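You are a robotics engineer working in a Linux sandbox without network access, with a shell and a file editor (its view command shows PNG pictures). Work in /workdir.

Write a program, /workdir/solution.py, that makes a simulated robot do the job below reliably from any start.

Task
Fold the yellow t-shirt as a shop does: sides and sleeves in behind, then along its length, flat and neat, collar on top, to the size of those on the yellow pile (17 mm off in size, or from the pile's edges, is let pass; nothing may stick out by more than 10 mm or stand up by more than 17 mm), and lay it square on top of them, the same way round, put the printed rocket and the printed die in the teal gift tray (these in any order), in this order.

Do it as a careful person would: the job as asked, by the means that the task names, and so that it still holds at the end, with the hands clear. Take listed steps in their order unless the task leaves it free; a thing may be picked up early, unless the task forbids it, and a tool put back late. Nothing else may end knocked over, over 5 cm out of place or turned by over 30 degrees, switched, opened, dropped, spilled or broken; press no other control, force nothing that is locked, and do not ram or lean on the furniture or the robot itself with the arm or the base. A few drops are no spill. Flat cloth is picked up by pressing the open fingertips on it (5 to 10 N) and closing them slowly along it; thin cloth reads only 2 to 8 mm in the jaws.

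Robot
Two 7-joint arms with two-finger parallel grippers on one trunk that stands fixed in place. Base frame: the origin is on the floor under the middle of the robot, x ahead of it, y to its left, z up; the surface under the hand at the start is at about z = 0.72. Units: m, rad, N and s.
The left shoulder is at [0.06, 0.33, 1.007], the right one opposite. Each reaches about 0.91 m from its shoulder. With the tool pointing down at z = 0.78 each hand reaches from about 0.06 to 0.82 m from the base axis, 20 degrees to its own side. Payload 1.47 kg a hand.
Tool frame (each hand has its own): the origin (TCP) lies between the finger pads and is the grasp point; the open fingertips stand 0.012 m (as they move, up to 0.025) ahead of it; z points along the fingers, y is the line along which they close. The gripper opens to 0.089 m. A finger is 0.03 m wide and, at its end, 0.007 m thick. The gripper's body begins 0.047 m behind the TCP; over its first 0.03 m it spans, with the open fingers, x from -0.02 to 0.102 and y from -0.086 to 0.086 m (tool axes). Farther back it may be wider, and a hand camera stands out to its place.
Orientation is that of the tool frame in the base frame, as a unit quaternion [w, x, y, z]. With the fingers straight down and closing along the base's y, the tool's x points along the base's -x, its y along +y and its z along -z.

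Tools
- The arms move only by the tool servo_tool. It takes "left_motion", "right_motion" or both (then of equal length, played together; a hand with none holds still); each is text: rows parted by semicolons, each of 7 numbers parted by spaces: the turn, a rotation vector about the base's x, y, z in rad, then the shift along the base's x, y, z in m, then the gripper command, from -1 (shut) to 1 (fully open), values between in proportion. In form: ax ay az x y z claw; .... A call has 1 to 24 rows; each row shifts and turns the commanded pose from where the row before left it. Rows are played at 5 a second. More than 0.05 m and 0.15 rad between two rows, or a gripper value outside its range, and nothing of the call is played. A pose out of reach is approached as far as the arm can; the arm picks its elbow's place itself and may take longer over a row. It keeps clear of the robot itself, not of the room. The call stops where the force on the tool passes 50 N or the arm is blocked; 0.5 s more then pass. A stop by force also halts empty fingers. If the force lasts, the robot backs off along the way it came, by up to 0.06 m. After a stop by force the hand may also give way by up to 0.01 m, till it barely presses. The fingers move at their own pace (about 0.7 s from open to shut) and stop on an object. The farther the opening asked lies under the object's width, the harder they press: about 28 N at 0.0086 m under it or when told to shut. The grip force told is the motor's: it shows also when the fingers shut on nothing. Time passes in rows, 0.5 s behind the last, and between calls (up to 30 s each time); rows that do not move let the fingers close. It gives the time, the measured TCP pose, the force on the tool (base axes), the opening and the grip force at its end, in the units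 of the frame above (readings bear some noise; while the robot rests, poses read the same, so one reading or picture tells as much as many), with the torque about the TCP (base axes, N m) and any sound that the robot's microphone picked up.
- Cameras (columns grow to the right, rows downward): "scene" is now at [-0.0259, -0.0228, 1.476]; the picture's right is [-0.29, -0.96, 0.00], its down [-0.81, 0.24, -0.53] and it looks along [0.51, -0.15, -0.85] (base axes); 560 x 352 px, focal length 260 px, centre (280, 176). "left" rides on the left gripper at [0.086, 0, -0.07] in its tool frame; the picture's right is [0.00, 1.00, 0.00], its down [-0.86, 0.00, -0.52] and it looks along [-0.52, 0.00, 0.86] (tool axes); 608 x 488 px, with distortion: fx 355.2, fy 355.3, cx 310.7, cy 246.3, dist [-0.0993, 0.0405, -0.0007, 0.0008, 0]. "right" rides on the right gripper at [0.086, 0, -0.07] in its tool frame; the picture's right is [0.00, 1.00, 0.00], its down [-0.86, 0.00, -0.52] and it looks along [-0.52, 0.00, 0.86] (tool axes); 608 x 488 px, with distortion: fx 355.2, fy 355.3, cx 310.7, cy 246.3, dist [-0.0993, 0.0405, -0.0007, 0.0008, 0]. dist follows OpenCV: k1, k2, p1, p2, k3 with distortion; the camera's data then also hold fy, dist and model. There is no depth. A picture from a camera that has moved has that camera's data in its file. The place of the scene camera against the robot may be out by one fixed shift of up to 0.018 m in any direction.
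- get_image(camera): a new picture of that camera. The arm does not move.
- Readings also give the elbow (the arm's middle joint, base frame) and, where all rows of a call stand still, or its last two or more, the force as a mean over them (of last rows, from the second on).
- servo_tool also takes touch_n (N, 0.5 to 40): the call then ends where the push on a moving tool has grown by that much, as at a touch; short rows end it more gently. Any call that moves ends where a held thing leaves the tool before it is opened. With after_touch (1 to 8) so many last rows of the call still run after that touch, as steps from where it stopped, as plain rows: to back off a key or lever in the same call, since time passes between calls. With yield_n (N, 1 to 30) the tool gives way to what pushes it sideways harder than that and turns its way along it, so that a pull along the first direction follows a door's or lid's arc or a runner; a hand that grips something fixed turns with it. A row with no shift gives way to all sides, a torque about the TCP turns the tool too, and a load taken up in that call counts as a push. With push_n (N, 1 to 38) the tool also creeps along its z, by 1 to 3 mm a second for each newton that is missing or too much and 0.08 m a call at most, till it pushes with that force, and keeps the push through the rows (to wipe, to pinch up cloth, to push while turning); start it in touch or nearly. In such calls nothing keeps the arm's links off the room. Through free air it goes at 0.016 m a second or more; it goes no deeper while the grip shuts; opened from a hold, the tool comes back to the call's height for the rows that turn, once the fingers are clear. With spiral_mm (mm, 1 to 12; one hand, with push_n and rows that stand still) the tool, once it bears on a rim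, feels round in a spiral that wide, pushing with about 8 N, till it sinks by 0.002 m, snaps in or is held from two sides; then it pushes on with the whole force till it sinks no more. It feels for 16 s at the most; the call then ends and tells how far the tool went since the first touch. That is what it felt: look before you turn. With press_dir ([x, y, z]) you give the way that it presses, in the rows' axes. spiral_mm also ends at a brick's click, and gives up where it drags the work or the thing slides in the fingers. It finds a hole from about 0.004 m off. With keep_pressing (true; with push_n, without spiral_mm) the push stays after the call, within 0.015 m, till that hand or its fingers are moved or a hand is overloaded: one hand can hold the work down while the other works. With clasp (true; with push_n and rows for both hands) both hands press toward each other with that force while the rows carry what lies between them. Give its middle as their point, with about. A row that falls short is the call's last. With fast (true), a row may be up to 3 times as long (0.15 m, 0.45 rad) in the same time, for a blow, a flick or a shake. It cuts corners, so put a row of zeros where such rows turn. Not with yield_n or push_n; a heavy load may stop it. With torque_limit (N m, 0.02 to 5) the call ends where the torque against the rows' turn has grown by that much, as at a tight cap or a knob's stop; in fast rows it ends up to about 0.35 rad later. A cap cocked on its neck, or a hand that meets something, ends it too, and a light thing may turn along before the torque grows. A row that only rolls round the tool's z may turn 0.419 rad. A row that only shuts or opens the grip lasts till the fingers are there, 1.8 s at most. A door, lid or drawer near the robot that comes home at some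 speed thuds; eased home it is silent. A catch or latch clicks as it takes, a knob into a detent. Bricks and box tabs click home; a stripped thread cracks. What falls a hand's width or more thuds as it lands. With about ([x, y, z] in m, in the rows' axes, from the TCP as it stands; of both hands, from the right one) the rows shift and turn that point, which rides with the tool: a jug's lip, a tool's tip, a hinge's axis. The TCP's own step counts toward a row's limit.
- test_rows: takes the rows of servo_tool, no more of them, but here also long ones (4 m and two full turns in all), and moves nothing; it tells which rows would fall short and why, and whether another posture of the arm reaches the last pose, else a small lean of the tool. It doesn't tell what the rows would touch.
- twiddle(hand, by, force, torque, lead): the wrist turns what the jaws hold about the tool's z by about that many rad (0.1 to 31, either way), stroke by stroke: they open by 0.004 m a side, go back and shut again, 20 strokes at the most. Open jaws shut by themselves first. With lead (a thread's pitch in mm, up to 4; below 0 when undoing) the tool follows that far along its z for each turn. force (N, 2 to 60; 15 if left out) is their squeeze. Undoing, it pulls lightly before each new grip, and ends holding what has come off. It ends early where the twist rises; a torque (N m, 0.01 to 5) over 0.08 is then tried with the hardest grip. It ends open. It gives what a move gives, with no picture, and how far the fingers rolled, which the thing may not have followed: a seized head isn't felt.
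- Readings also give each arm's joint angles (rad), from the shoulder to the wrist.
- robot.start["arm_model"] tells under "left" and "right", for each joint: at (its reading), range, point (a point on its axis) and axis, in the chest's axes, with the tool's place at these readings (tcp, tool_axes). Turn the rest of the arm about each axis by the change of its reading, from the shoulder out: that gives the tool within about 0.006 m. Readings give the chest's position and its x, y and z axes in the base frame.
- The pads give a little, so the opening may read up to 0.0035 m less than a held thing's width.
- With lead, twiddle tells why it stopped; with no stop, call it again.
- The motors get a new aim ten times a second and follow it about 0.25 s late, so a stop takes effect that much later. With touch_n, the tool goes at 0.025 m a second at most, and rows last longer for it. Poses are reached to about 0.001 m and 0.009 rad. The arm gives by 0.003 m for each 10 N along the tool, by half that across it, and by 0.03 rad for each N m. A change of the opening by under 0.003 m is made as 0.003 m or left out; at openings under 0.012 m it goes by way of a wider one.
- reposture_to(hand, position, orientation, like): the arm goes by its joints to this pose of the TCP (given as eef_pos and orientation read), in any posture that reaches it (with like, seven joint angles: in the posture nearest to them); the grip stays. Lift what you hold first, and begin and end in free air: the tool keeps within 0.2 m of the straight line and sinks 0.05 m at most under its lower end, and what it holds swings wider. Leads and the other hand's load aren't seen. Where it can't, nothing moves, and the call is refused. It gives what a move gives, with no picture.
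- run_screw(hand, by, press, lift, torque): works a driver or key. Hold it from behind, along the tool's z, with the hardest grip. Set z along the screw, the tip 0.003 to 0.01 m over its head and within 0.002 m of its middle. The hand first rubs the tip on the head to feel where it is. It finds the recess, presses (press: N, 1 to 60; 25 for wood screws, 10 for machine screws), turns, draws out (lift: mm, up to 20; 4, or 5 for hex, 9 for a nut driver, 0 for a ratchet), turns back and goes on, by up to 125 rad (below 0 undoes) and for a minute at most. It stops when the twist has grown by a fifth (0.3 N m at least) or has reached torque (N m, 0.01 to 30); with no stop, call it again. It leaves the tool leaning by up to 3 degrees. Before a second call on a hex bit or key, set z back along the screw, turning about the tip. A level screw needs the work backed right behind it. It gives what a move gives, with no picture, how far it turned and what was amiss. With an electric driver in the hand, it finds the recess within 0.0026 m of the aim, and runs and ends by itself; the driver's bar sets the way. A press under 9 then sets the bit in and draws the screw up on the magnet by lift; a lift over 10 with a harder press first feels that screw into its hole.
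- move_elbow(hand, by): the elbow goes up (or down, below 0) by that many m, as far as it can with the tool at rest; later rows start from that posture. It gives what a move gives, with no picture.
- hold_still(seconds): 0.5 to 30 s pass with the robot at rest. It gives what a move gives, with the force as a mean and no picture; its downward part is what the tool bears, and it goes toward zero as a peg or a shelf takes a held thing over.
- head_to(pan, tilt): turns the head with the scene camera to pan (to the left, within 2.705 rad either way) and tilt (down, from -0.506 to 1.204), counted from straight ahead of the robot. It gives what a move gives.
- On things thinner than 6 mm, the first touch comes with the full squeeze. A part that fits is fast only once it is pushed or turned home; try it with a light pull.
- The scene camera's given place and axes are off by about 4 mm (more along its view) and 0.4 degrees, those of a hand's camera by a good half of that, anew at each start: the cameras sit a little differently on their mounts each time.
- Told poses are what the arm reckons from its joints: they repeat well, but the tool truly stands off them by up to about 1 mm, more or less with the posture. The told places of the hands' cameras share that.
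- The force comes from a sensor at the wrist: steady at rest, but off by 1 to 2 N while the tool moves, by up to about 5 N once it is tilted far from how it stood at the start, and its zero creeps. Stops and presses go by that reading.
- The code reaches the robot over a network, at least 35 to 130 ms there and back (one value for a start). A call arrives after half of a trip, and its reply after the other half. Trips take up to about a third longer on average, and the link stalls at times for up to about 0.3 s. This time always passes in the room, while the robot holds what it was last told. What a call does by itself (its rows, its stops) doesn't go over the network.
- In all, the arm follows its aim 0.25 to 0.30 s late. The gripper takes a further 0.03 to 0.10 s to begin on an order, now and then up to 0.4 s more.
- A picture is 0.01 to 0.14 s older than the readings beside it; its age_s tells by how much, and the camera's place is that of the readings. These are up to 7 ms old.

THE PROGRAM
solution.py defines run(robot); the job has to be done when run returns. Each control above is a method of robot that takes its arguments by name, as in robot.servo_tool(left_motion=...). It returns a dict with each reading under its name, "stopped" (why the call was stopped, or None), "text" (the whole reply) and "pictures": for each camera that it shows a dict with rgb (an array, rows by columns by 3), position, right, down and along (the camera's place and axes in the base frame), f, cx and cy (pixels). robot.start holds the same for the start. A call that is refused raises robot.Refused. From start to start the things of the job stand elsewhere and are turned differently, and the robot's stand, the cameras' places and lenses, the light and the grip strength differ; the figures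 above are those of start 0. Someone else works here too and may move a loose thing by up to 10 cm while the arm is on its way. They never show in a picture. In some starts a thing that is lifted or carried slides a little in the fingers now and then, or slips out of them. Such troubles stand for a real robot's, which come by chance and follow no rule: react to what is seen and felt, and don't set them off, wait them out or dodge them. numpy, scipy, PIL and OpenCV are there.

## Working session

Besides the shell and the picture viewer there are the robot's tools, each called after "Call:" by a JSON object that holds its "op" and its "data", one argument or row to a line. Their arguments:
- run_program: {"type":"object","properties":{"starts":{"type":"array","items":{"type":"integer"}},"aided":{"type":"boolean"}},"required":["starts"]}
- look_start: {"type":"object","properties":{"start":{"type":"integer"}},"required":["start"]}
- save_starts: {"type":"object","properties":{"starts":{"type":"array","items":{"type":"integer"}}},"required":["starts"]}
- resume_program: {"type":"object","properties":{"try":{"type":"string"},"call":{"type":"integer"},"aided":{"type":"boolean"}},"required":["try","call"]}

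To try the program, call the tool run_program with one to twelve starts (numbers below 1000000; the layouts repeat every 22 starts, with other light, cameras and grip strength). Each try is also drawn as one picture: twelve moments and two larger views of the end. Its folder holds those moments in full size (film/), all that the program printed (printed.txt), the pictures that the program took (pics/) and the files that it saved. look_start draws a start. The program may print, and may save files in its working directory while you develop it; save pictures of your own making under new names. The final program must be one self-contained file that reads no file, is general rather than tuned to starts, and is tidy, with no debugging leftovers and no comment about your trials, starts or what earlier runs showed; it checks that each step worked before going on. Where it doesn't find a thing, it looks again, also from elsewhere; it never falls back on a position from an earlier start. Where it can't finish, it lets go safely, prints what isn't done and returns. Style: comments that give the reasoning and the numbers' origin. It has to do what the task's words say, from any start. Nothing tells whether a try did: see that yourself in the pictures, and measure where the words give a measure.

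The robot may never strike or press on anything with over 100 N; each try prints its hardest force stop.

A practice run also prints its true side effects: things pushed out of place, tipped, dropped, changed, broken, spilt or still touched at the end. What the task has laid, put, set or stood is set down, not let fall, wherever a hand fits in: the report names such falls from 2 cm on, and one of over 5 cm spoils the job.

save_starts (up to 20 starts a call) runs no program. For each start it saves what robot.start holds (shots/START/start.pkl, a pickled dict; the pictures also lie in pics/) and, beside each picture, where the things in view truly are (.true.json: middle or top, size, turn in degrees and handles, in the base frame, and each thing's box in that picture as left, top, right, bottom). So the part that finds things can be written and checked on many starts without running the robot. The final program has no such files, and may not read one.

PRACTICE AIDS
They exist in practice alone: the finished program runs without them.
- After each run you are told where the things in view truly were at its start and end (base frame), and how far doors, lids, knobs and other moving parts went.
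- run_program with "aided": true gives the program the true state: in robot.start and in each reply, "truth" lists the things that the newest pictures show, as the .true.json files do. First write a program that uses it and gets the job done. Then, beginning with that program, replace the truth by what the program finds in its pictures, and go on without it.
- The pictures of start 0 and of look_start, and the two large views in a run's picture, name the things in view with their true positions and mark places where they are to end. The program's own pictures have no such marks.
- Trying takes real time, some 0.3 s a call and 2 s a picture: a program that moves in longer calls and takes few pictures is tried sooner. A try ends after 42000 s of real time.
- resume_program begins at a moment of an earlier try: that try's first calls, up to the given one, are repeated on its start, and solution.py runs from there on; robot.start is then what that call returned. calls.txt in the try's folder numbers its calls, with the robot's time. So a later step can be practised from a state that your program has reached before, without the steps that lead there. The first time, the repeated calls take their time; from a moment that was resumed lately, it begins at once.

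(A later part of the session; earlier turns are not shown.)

```bash
cd /workdir; cmp solution.py tmp/final_r031.py && echo same; cat tmp/fin3.py; cat > tmp/t031.txt <<'E'
352 0.499 -0.622 -88
354 0.708 0.473 120
357 0.425 -0.584 -100
359 0.651 -0.654 -109
364 0.459 -0.625 -99
367 0.531 -0.599 -65
369 0.567 0.689 96
370 0.470 -0.549 -86
372 0.650 0.593 100
E
grep -h "^3" tmp/t0*.txt | awk '$1%22==9'; for d in runs/031_*; do echo $d: $(cat $d/printed.txt); done
```

```text
same
"""fin2.py OUT RUN TRUTHFILE cols: last pile picture in the frame of the TRUE top pile shirt (lines: start x y yaw)"""
import sys, glob, json, numpy as np, cv2
exec(open('/workdir/src/a_rig.py').read()); exec(open('/workdir/src/b_vision.py').read())
out,run,tf,cols=sys.argv[1:5]; cols=int(cols); px=380; half=.15; tiles=[]
for line in open(tf):
    s,x,y,yaw=line.split(); f=sorted(glob.glob(f'/workdir/runs/{run}_start{s}/pics/*_%s.png'%('left' if float(y)>0 else 'right')))[-1]
    shot=json.load(open(f[:-4]+'.json')); shot['rgb']=cv2.imread(f)[:,:,::-1]; m=vec(1,1,1)
    for k in ('position','right','down','along'): shot[k]=np.array(shot[k])*m
    c=vec(float(x),float(y))*m[:2]; way=unit(np.radians(float(yaw)+90))*m[:2]
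    o=yellow_outline(shot,c,.054); S,T=(o-c)@way,(o-c)@left_of(way); b=box_of(o,way)
    u=np.linspace(half,-half,px); g=c+u[:,None,None]*way+u[None,:,None]*left_of(way)
    im=cv2.remap(shot['rgb'][:,:,::-1].copy(),to_pixels(shot,g,.054),None,cv2.INTER_CUBIC); im=np.clip(im*(170/np.percentile(im,85)),0,255).astype(np.uint8)
    P=lambda a,b:(int((half-b)/2/half*px),int((half-a)/2/half*px))
    cv2.rectangle(im,P(.1145,.0945),P(-.1145,-.0945),(255,0,0),1)
    t='%s %.0fx%.0f %+.0fdeg'%(s,b[2]*1e3,b[3]*1e3,np.degrees(wrap(azimuth(b[1])-azimuth(way))))
    print(t,'past edges mm: collar %+.0f fold %+.0f left %+.0f right %+.0f'%(S.max()*1e3-114.5,-S.min()*1e3-114.5,T.max()*1e3-94.5,-T.min()*1e3-94.5))
    cv2.putText(im,t,(3,15),0,.55,(0,0,255),1); tiles.append(im)
while len(tiles)%cols: tiles.append(np.zeros((px,px,3),np.uint8))
cv2.imwrite(out,np.vstack([np.hstack(tiles[i:i+cols]) for i in range(0,len(tiles),cols)]))
317 0.424 0.386 68
runs/031_start352:
runs/031_start354:
runs/031_start357:
runs/031_start359:
runs/031_start361:
runs/031_start364:
runs/031_start367:
runs/031_start369:
runs/031_start370:
runs/031_start372:
```

```bash
cd /workdir; echo "361 0.665 0.678 72" >> tmp/t031.txt; sort -o tmp/t031.txt tmp/t031.txt; python3 tmp/fin3.py tmp/f031.png 031 tmp/t031.txt 5; ls runs/031_start361/film
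```

```text
352 224x182 +0deg past edges mm: collar -3 fold -1 left +5 right -12
354 231x190 +3deg past edges mm: collar -0 fold +3 left +4 right -0
357 220x190 +3deg past edges mm: collar +3 fold -13 left +4 right +5
359 220x186 -3deg past edges mm: collar -3 fold -2 left +1 right -6
361 240x194 +1deg past edges mm: collar +2 fold +9 left +2 right +4
364 229x183 -1deg past edges mm: collar +8 fold -8 left +0 right -6
367 226x183 +2deg past edges mm: collar -1 fold -3 left -2 right +1
369 232x186 +0deg past edges mm: collar +1 fold +2 left -2 right -1
370 225x184 -2deg past edges mm: collar +5 fold -6 left +7 right -8
372 229x192 +2deg past edges mm: collar -0 fold +0 left +6 right -1
00_0s.png
01_27s.png
02_46s.png
03_70s.png
04_98s.png
05_128s.png
06_156s.png
07_197s.png
08_247s.png
09_306s.png
10_364s.png
11_432s.png
```

View /workdir/tmp/f031.png

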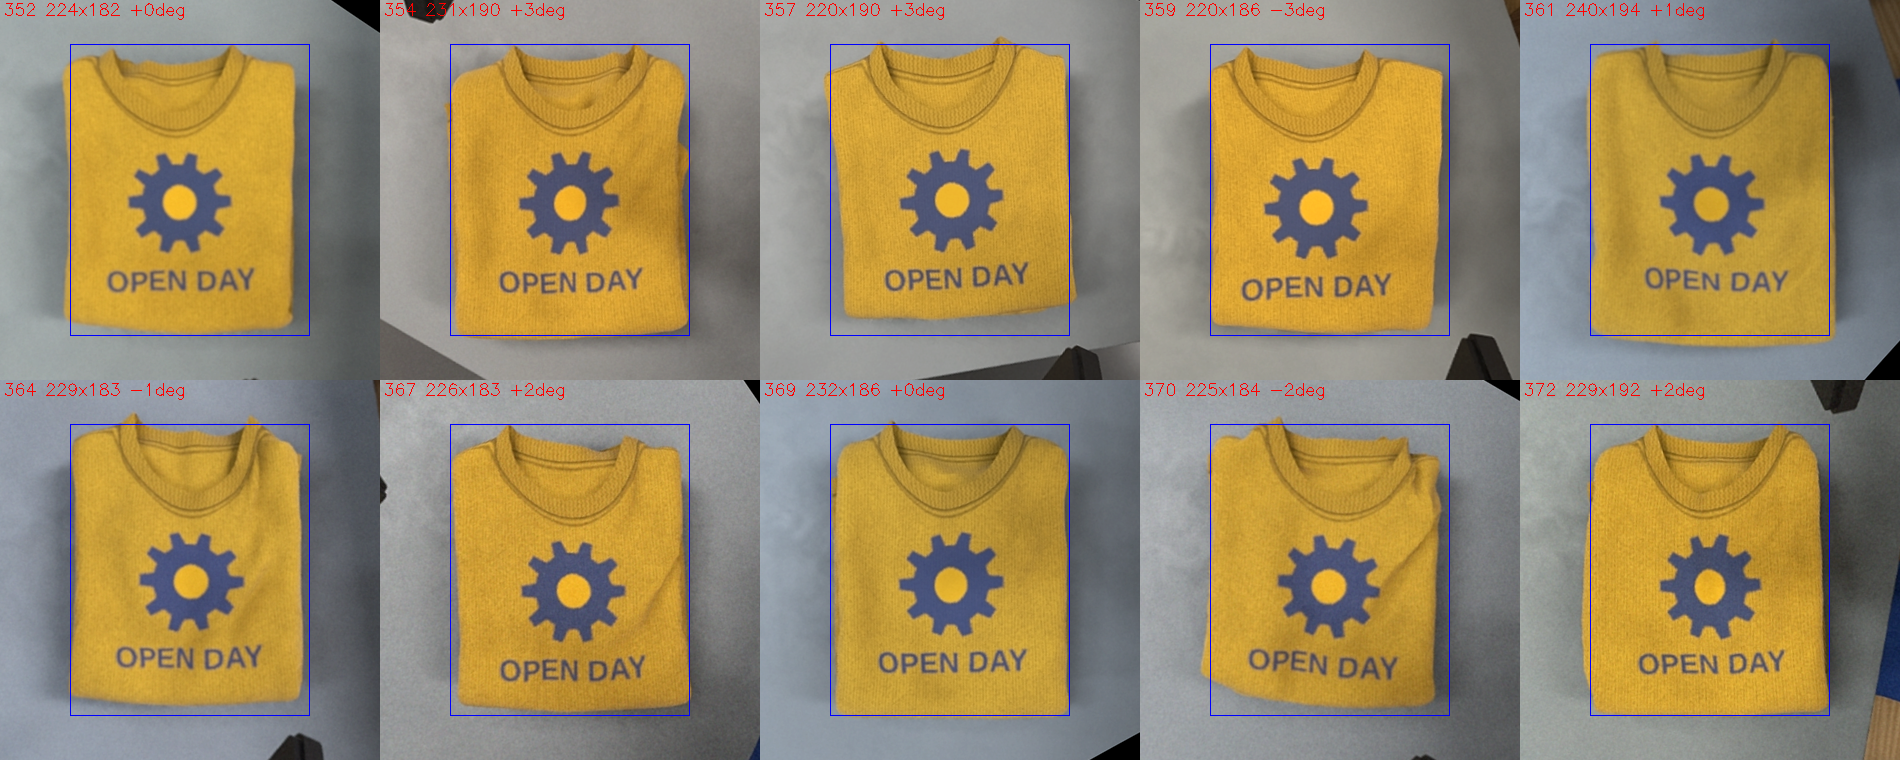

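```bash
cd /workdir; for d in runs/031_*; do s=${d##*start}; case $((s%22)) in 2|3|4|6|9|10|16|17|20) inner=right;; *) inner=left;; esac; echo $s: inner pics late: $(ls $d/pics/*_$inner.png | xargs -n1 basename | awk '{n=substr($0,1,3)+0; if(n>160)printf n" "}'); done; python3 - <<'E'
import cv2,glob,numpy as np
print(cv2.imread('runs/031_start370/film.png').shape, cv2.imread(sorted(glob.glob('runs/031_start370/film/*'))[-1]).shape)
E
```

```text
352: inner pics late: 226 228 231 234 241 248 250 253 256 262 270 272 274
354: inner pics late: 237 239 241 245 251 259 261 263 266 272 280 282 284
357: inner pics late: 219 223 225 228 236 238 240 242 245 252 259 261 263 267 273 280 283 285
359: inner pics late: 229 232 235 238 244 252 254 256 259 266 273 275 277
361: inner pics late: 237 239 241 245 251 258 260 263 266 272 280 282 284
364: inner pics late: 208 211 213 216 223 230 233 235 238 244 252 254 256
367: inner pics late: 196 200 202 205 211 219 221 223 227 233 241 243 245
369: inner pics late: 227 230 232 235 242 249 251 253 257 263 270 273 275
370: inner pics late: 217 219 221 224 230 238 240 242 245 252 259 261 263
372: inner pics late: 235 238 240 243 249 257 259 261 264 271 278 280 282
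(1000, 1280, 3) (400, 640, 3)
```

View /workdir/runs/031_start370/film.png

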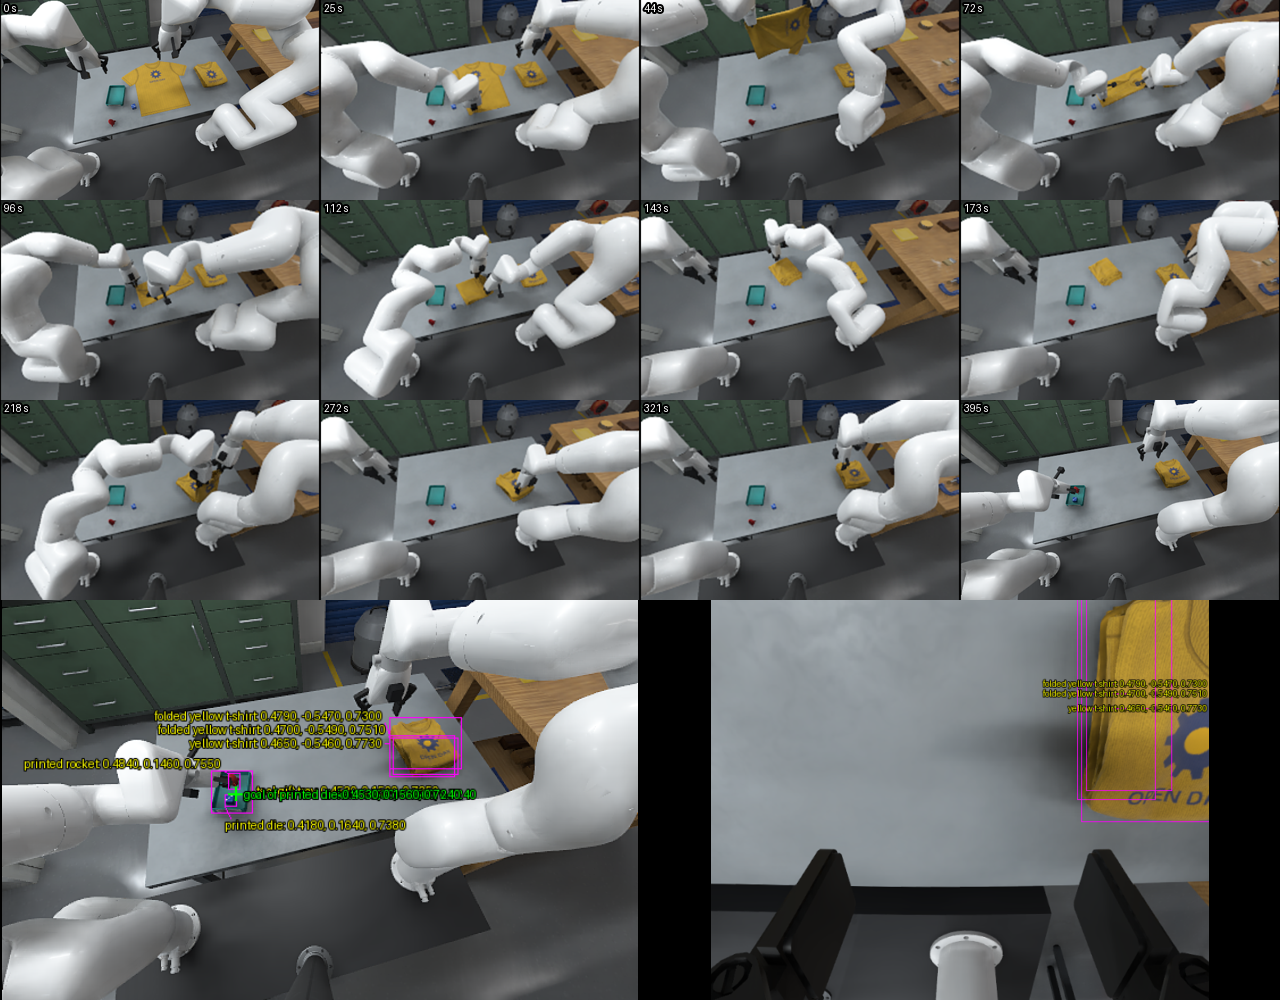

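```bash
cd /workdir; P=runs/031_start357/pics; python3 tmp/cat.py tmp/c.png 5 0.55 $(for n in 219 223 225 228 236 238 240 242 245 252; do echo $P/${n}_left.png; done); python3 - <<'E'
import cv2,glob,numpy as np
t=[]
for d in sorted(glob.glob('runs/031_*')):
    im=cv2.imread(d+'/film.png')[600:,640:].copy(); cv2.putText(im,d[-3:],(5,25),0,.9,(0,0,255),2); t.append(cv2.resize(im,None,fx=.6,fy=.6,interpolation=cv2.INTER_AREA))
cv2.imwrite('tmp/d.png',np.vstack([np.hstack(t[:5]),np.hstack(t[5:])]))
E
sed -n 905,965p src/c_steps.py; cmp solution.py tmp/final_r031.py && echo same; grep -n -i -E "open\(|pickle|imwrite|truth|start [0-9]|trial" solution.py
```

```text
    grips = [(xy + unit(heading) * off, heading, size, spare, off)
             for xy, heading, size in holds for spare in (0.032, 0.016) for off in (0, -0.006, 0.006)]
    xy, heading, size, spare, _ = min(grips, key=cost)
    q = pose(xy, height, yaw_for(INNER, xy, heading), gap=min(OPEN, size + spare))
    q = within_reach(INNER, q, unit(heading))
    return shifted(q, up=FINGER_WIDTH / 2 * norm(q[4:6])), size


def put_in_tray(rig, name, outline, tray, other):
    """Carries the thing low over the table and sets it down in the half of the tray away from the other."""
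    def carry_to(q):
        """Whatever is gripped reads over 0.02."""
        if rig.holds(INNER, 0.012):
            rig.move({INNER: q}, step=0.03)
        if not rig.holds(INNER, 0.012):
            rig.move({INNER: shifted(rig.aim[INNER], up=0.03, gap=0.05)})
            raise Missed(f'the {name} is not in the fingers')

    grip, size = plan_grip(name, outline, np.concatenate([tray, other]))
    over = shifted(grip, height=0.085)
    rig.travel({INNER: over})
    rig.move({INNER: over})
    # Someone may have moved it while the hand was on its way.
    if not any(norm(seen.mean(0) - outline.mean(0)) < 0.015 for seen in sightings(rig.picture(INNER), name)):
        raise Missed(f'the {name} does not stand where it was seen')
    if rig.move({INNER: grip}, step=0.02, touch_n=5):
        raise Missed(f'the fingers met something on their way down to the {name}')
    rig.move({INNER: shifted(grip, gap=size + 0.008)})
    grip = shifted(grip, gap=0)
    rig.move({INNER: grip}, rows=4)
    width = rig.read(INNER, 'opening')

    # The tray is 0.14 by 0.10 inside; the thing keeps 8 mm from its end.
    middle, axis, length, breadth = box_of(tray, unit(0))
    axis = axis if length > breadth else left_of(axis)
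    radius = np.linalg.norm(outline - grip[:2], axis=1).max()
    spot = middle - axis * min(0.036, 0.062 - radius) * np.sign((other.mean(0) - middle) @ axis)
    # The jaws open across the tray, where there is room for them.
    heading = azimuth(axis * np.sign(axis @ (spot - SHOULDER[INNER])))
    turn = yaw_for(INNER, spot, heading) - grip[3]
    lean = unit(azimuth(grip[4:6]) + turn) * norm(grip[4:6])
    down = within_reach(INNER, shifted(grip, spot - grip[:2], up=TRAY_FLOOR, turn=turn, lean=lean), unit(heading))
    # The rocket goes first, so neither has to pass over anything higher than the rim, or can fall far.
    lift = TRAY_RIM + 0.015
    carry_to(shifted(grip, up=lift))
    carry_to(shifted(down, up=lift - TRAY_FLOOR))
    if not lies_there(rig.picture(INNER), 'tray', tray, TRAY_RIM / 2, spot):
        down = grip
        carry_to(shifted(down, up=lift))
    carry_to(shifted(down, up=0.02))
    rig.move({INNER: shifted(down, up=-0.006)}, step=0.005, touch_n=2.5)
    rig.move({INNER: shifted(rig.aim[INNER], up=0.001, gap=min(OPEN, width + 0.018))}, rows=4)
    rig.move({INNER: shifted(rig.aim[INNER], height=0.09)}, step=0.025)


def fill_tray(rig, layout):
    """Looks at all three things before each go, and ends when it sees both in the tray."""
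    places = {name: outline.mean(0) for name, outline in layout.things.items()}
    why = 'it does not stay there'
    for _ in range(10):
        outlines = {name: find(rig, name, places[name]) for name in ('die', 'rocket', 'tray')}
same
```

View /workdir/tmp/c.png

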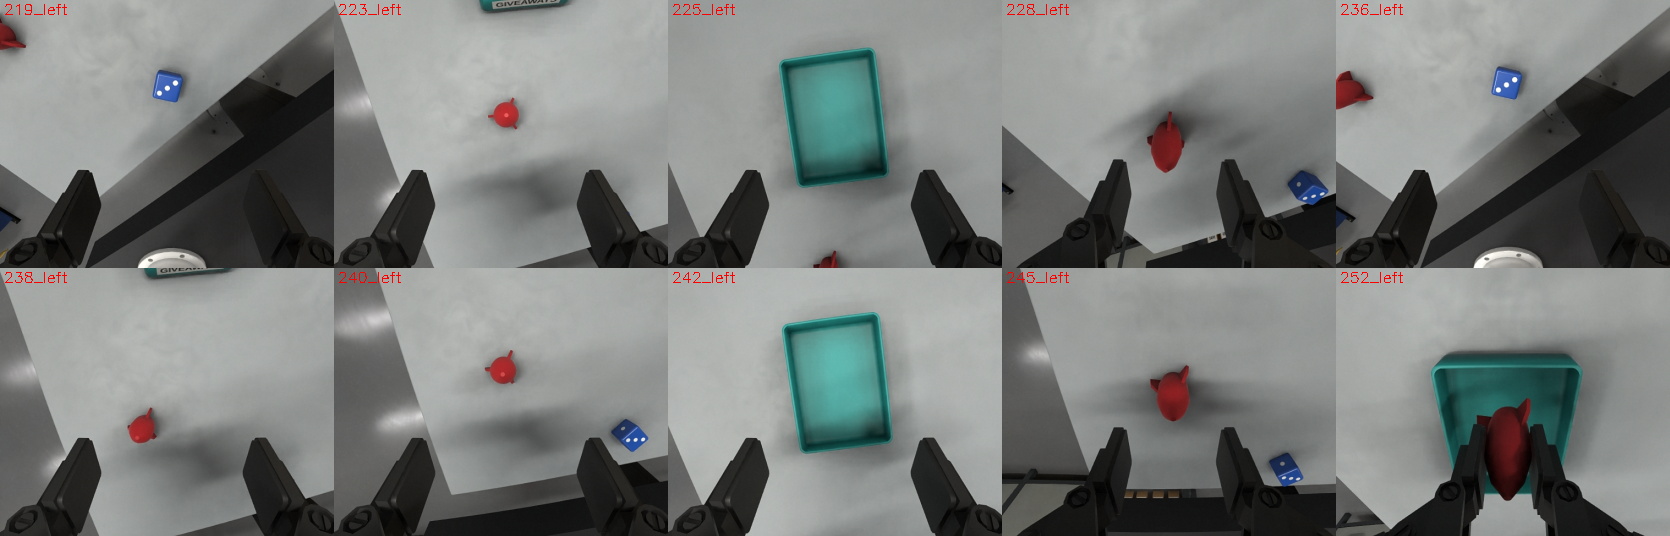

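View /workdir/tmp/d.png

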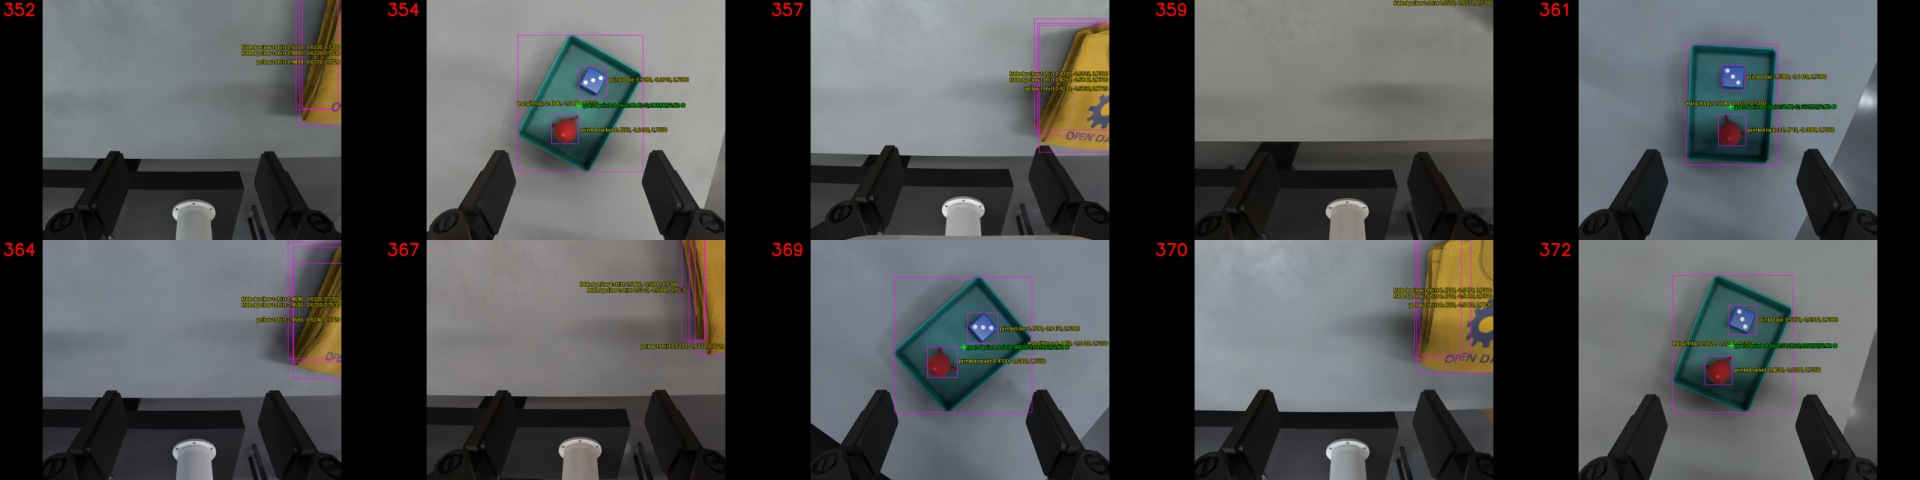

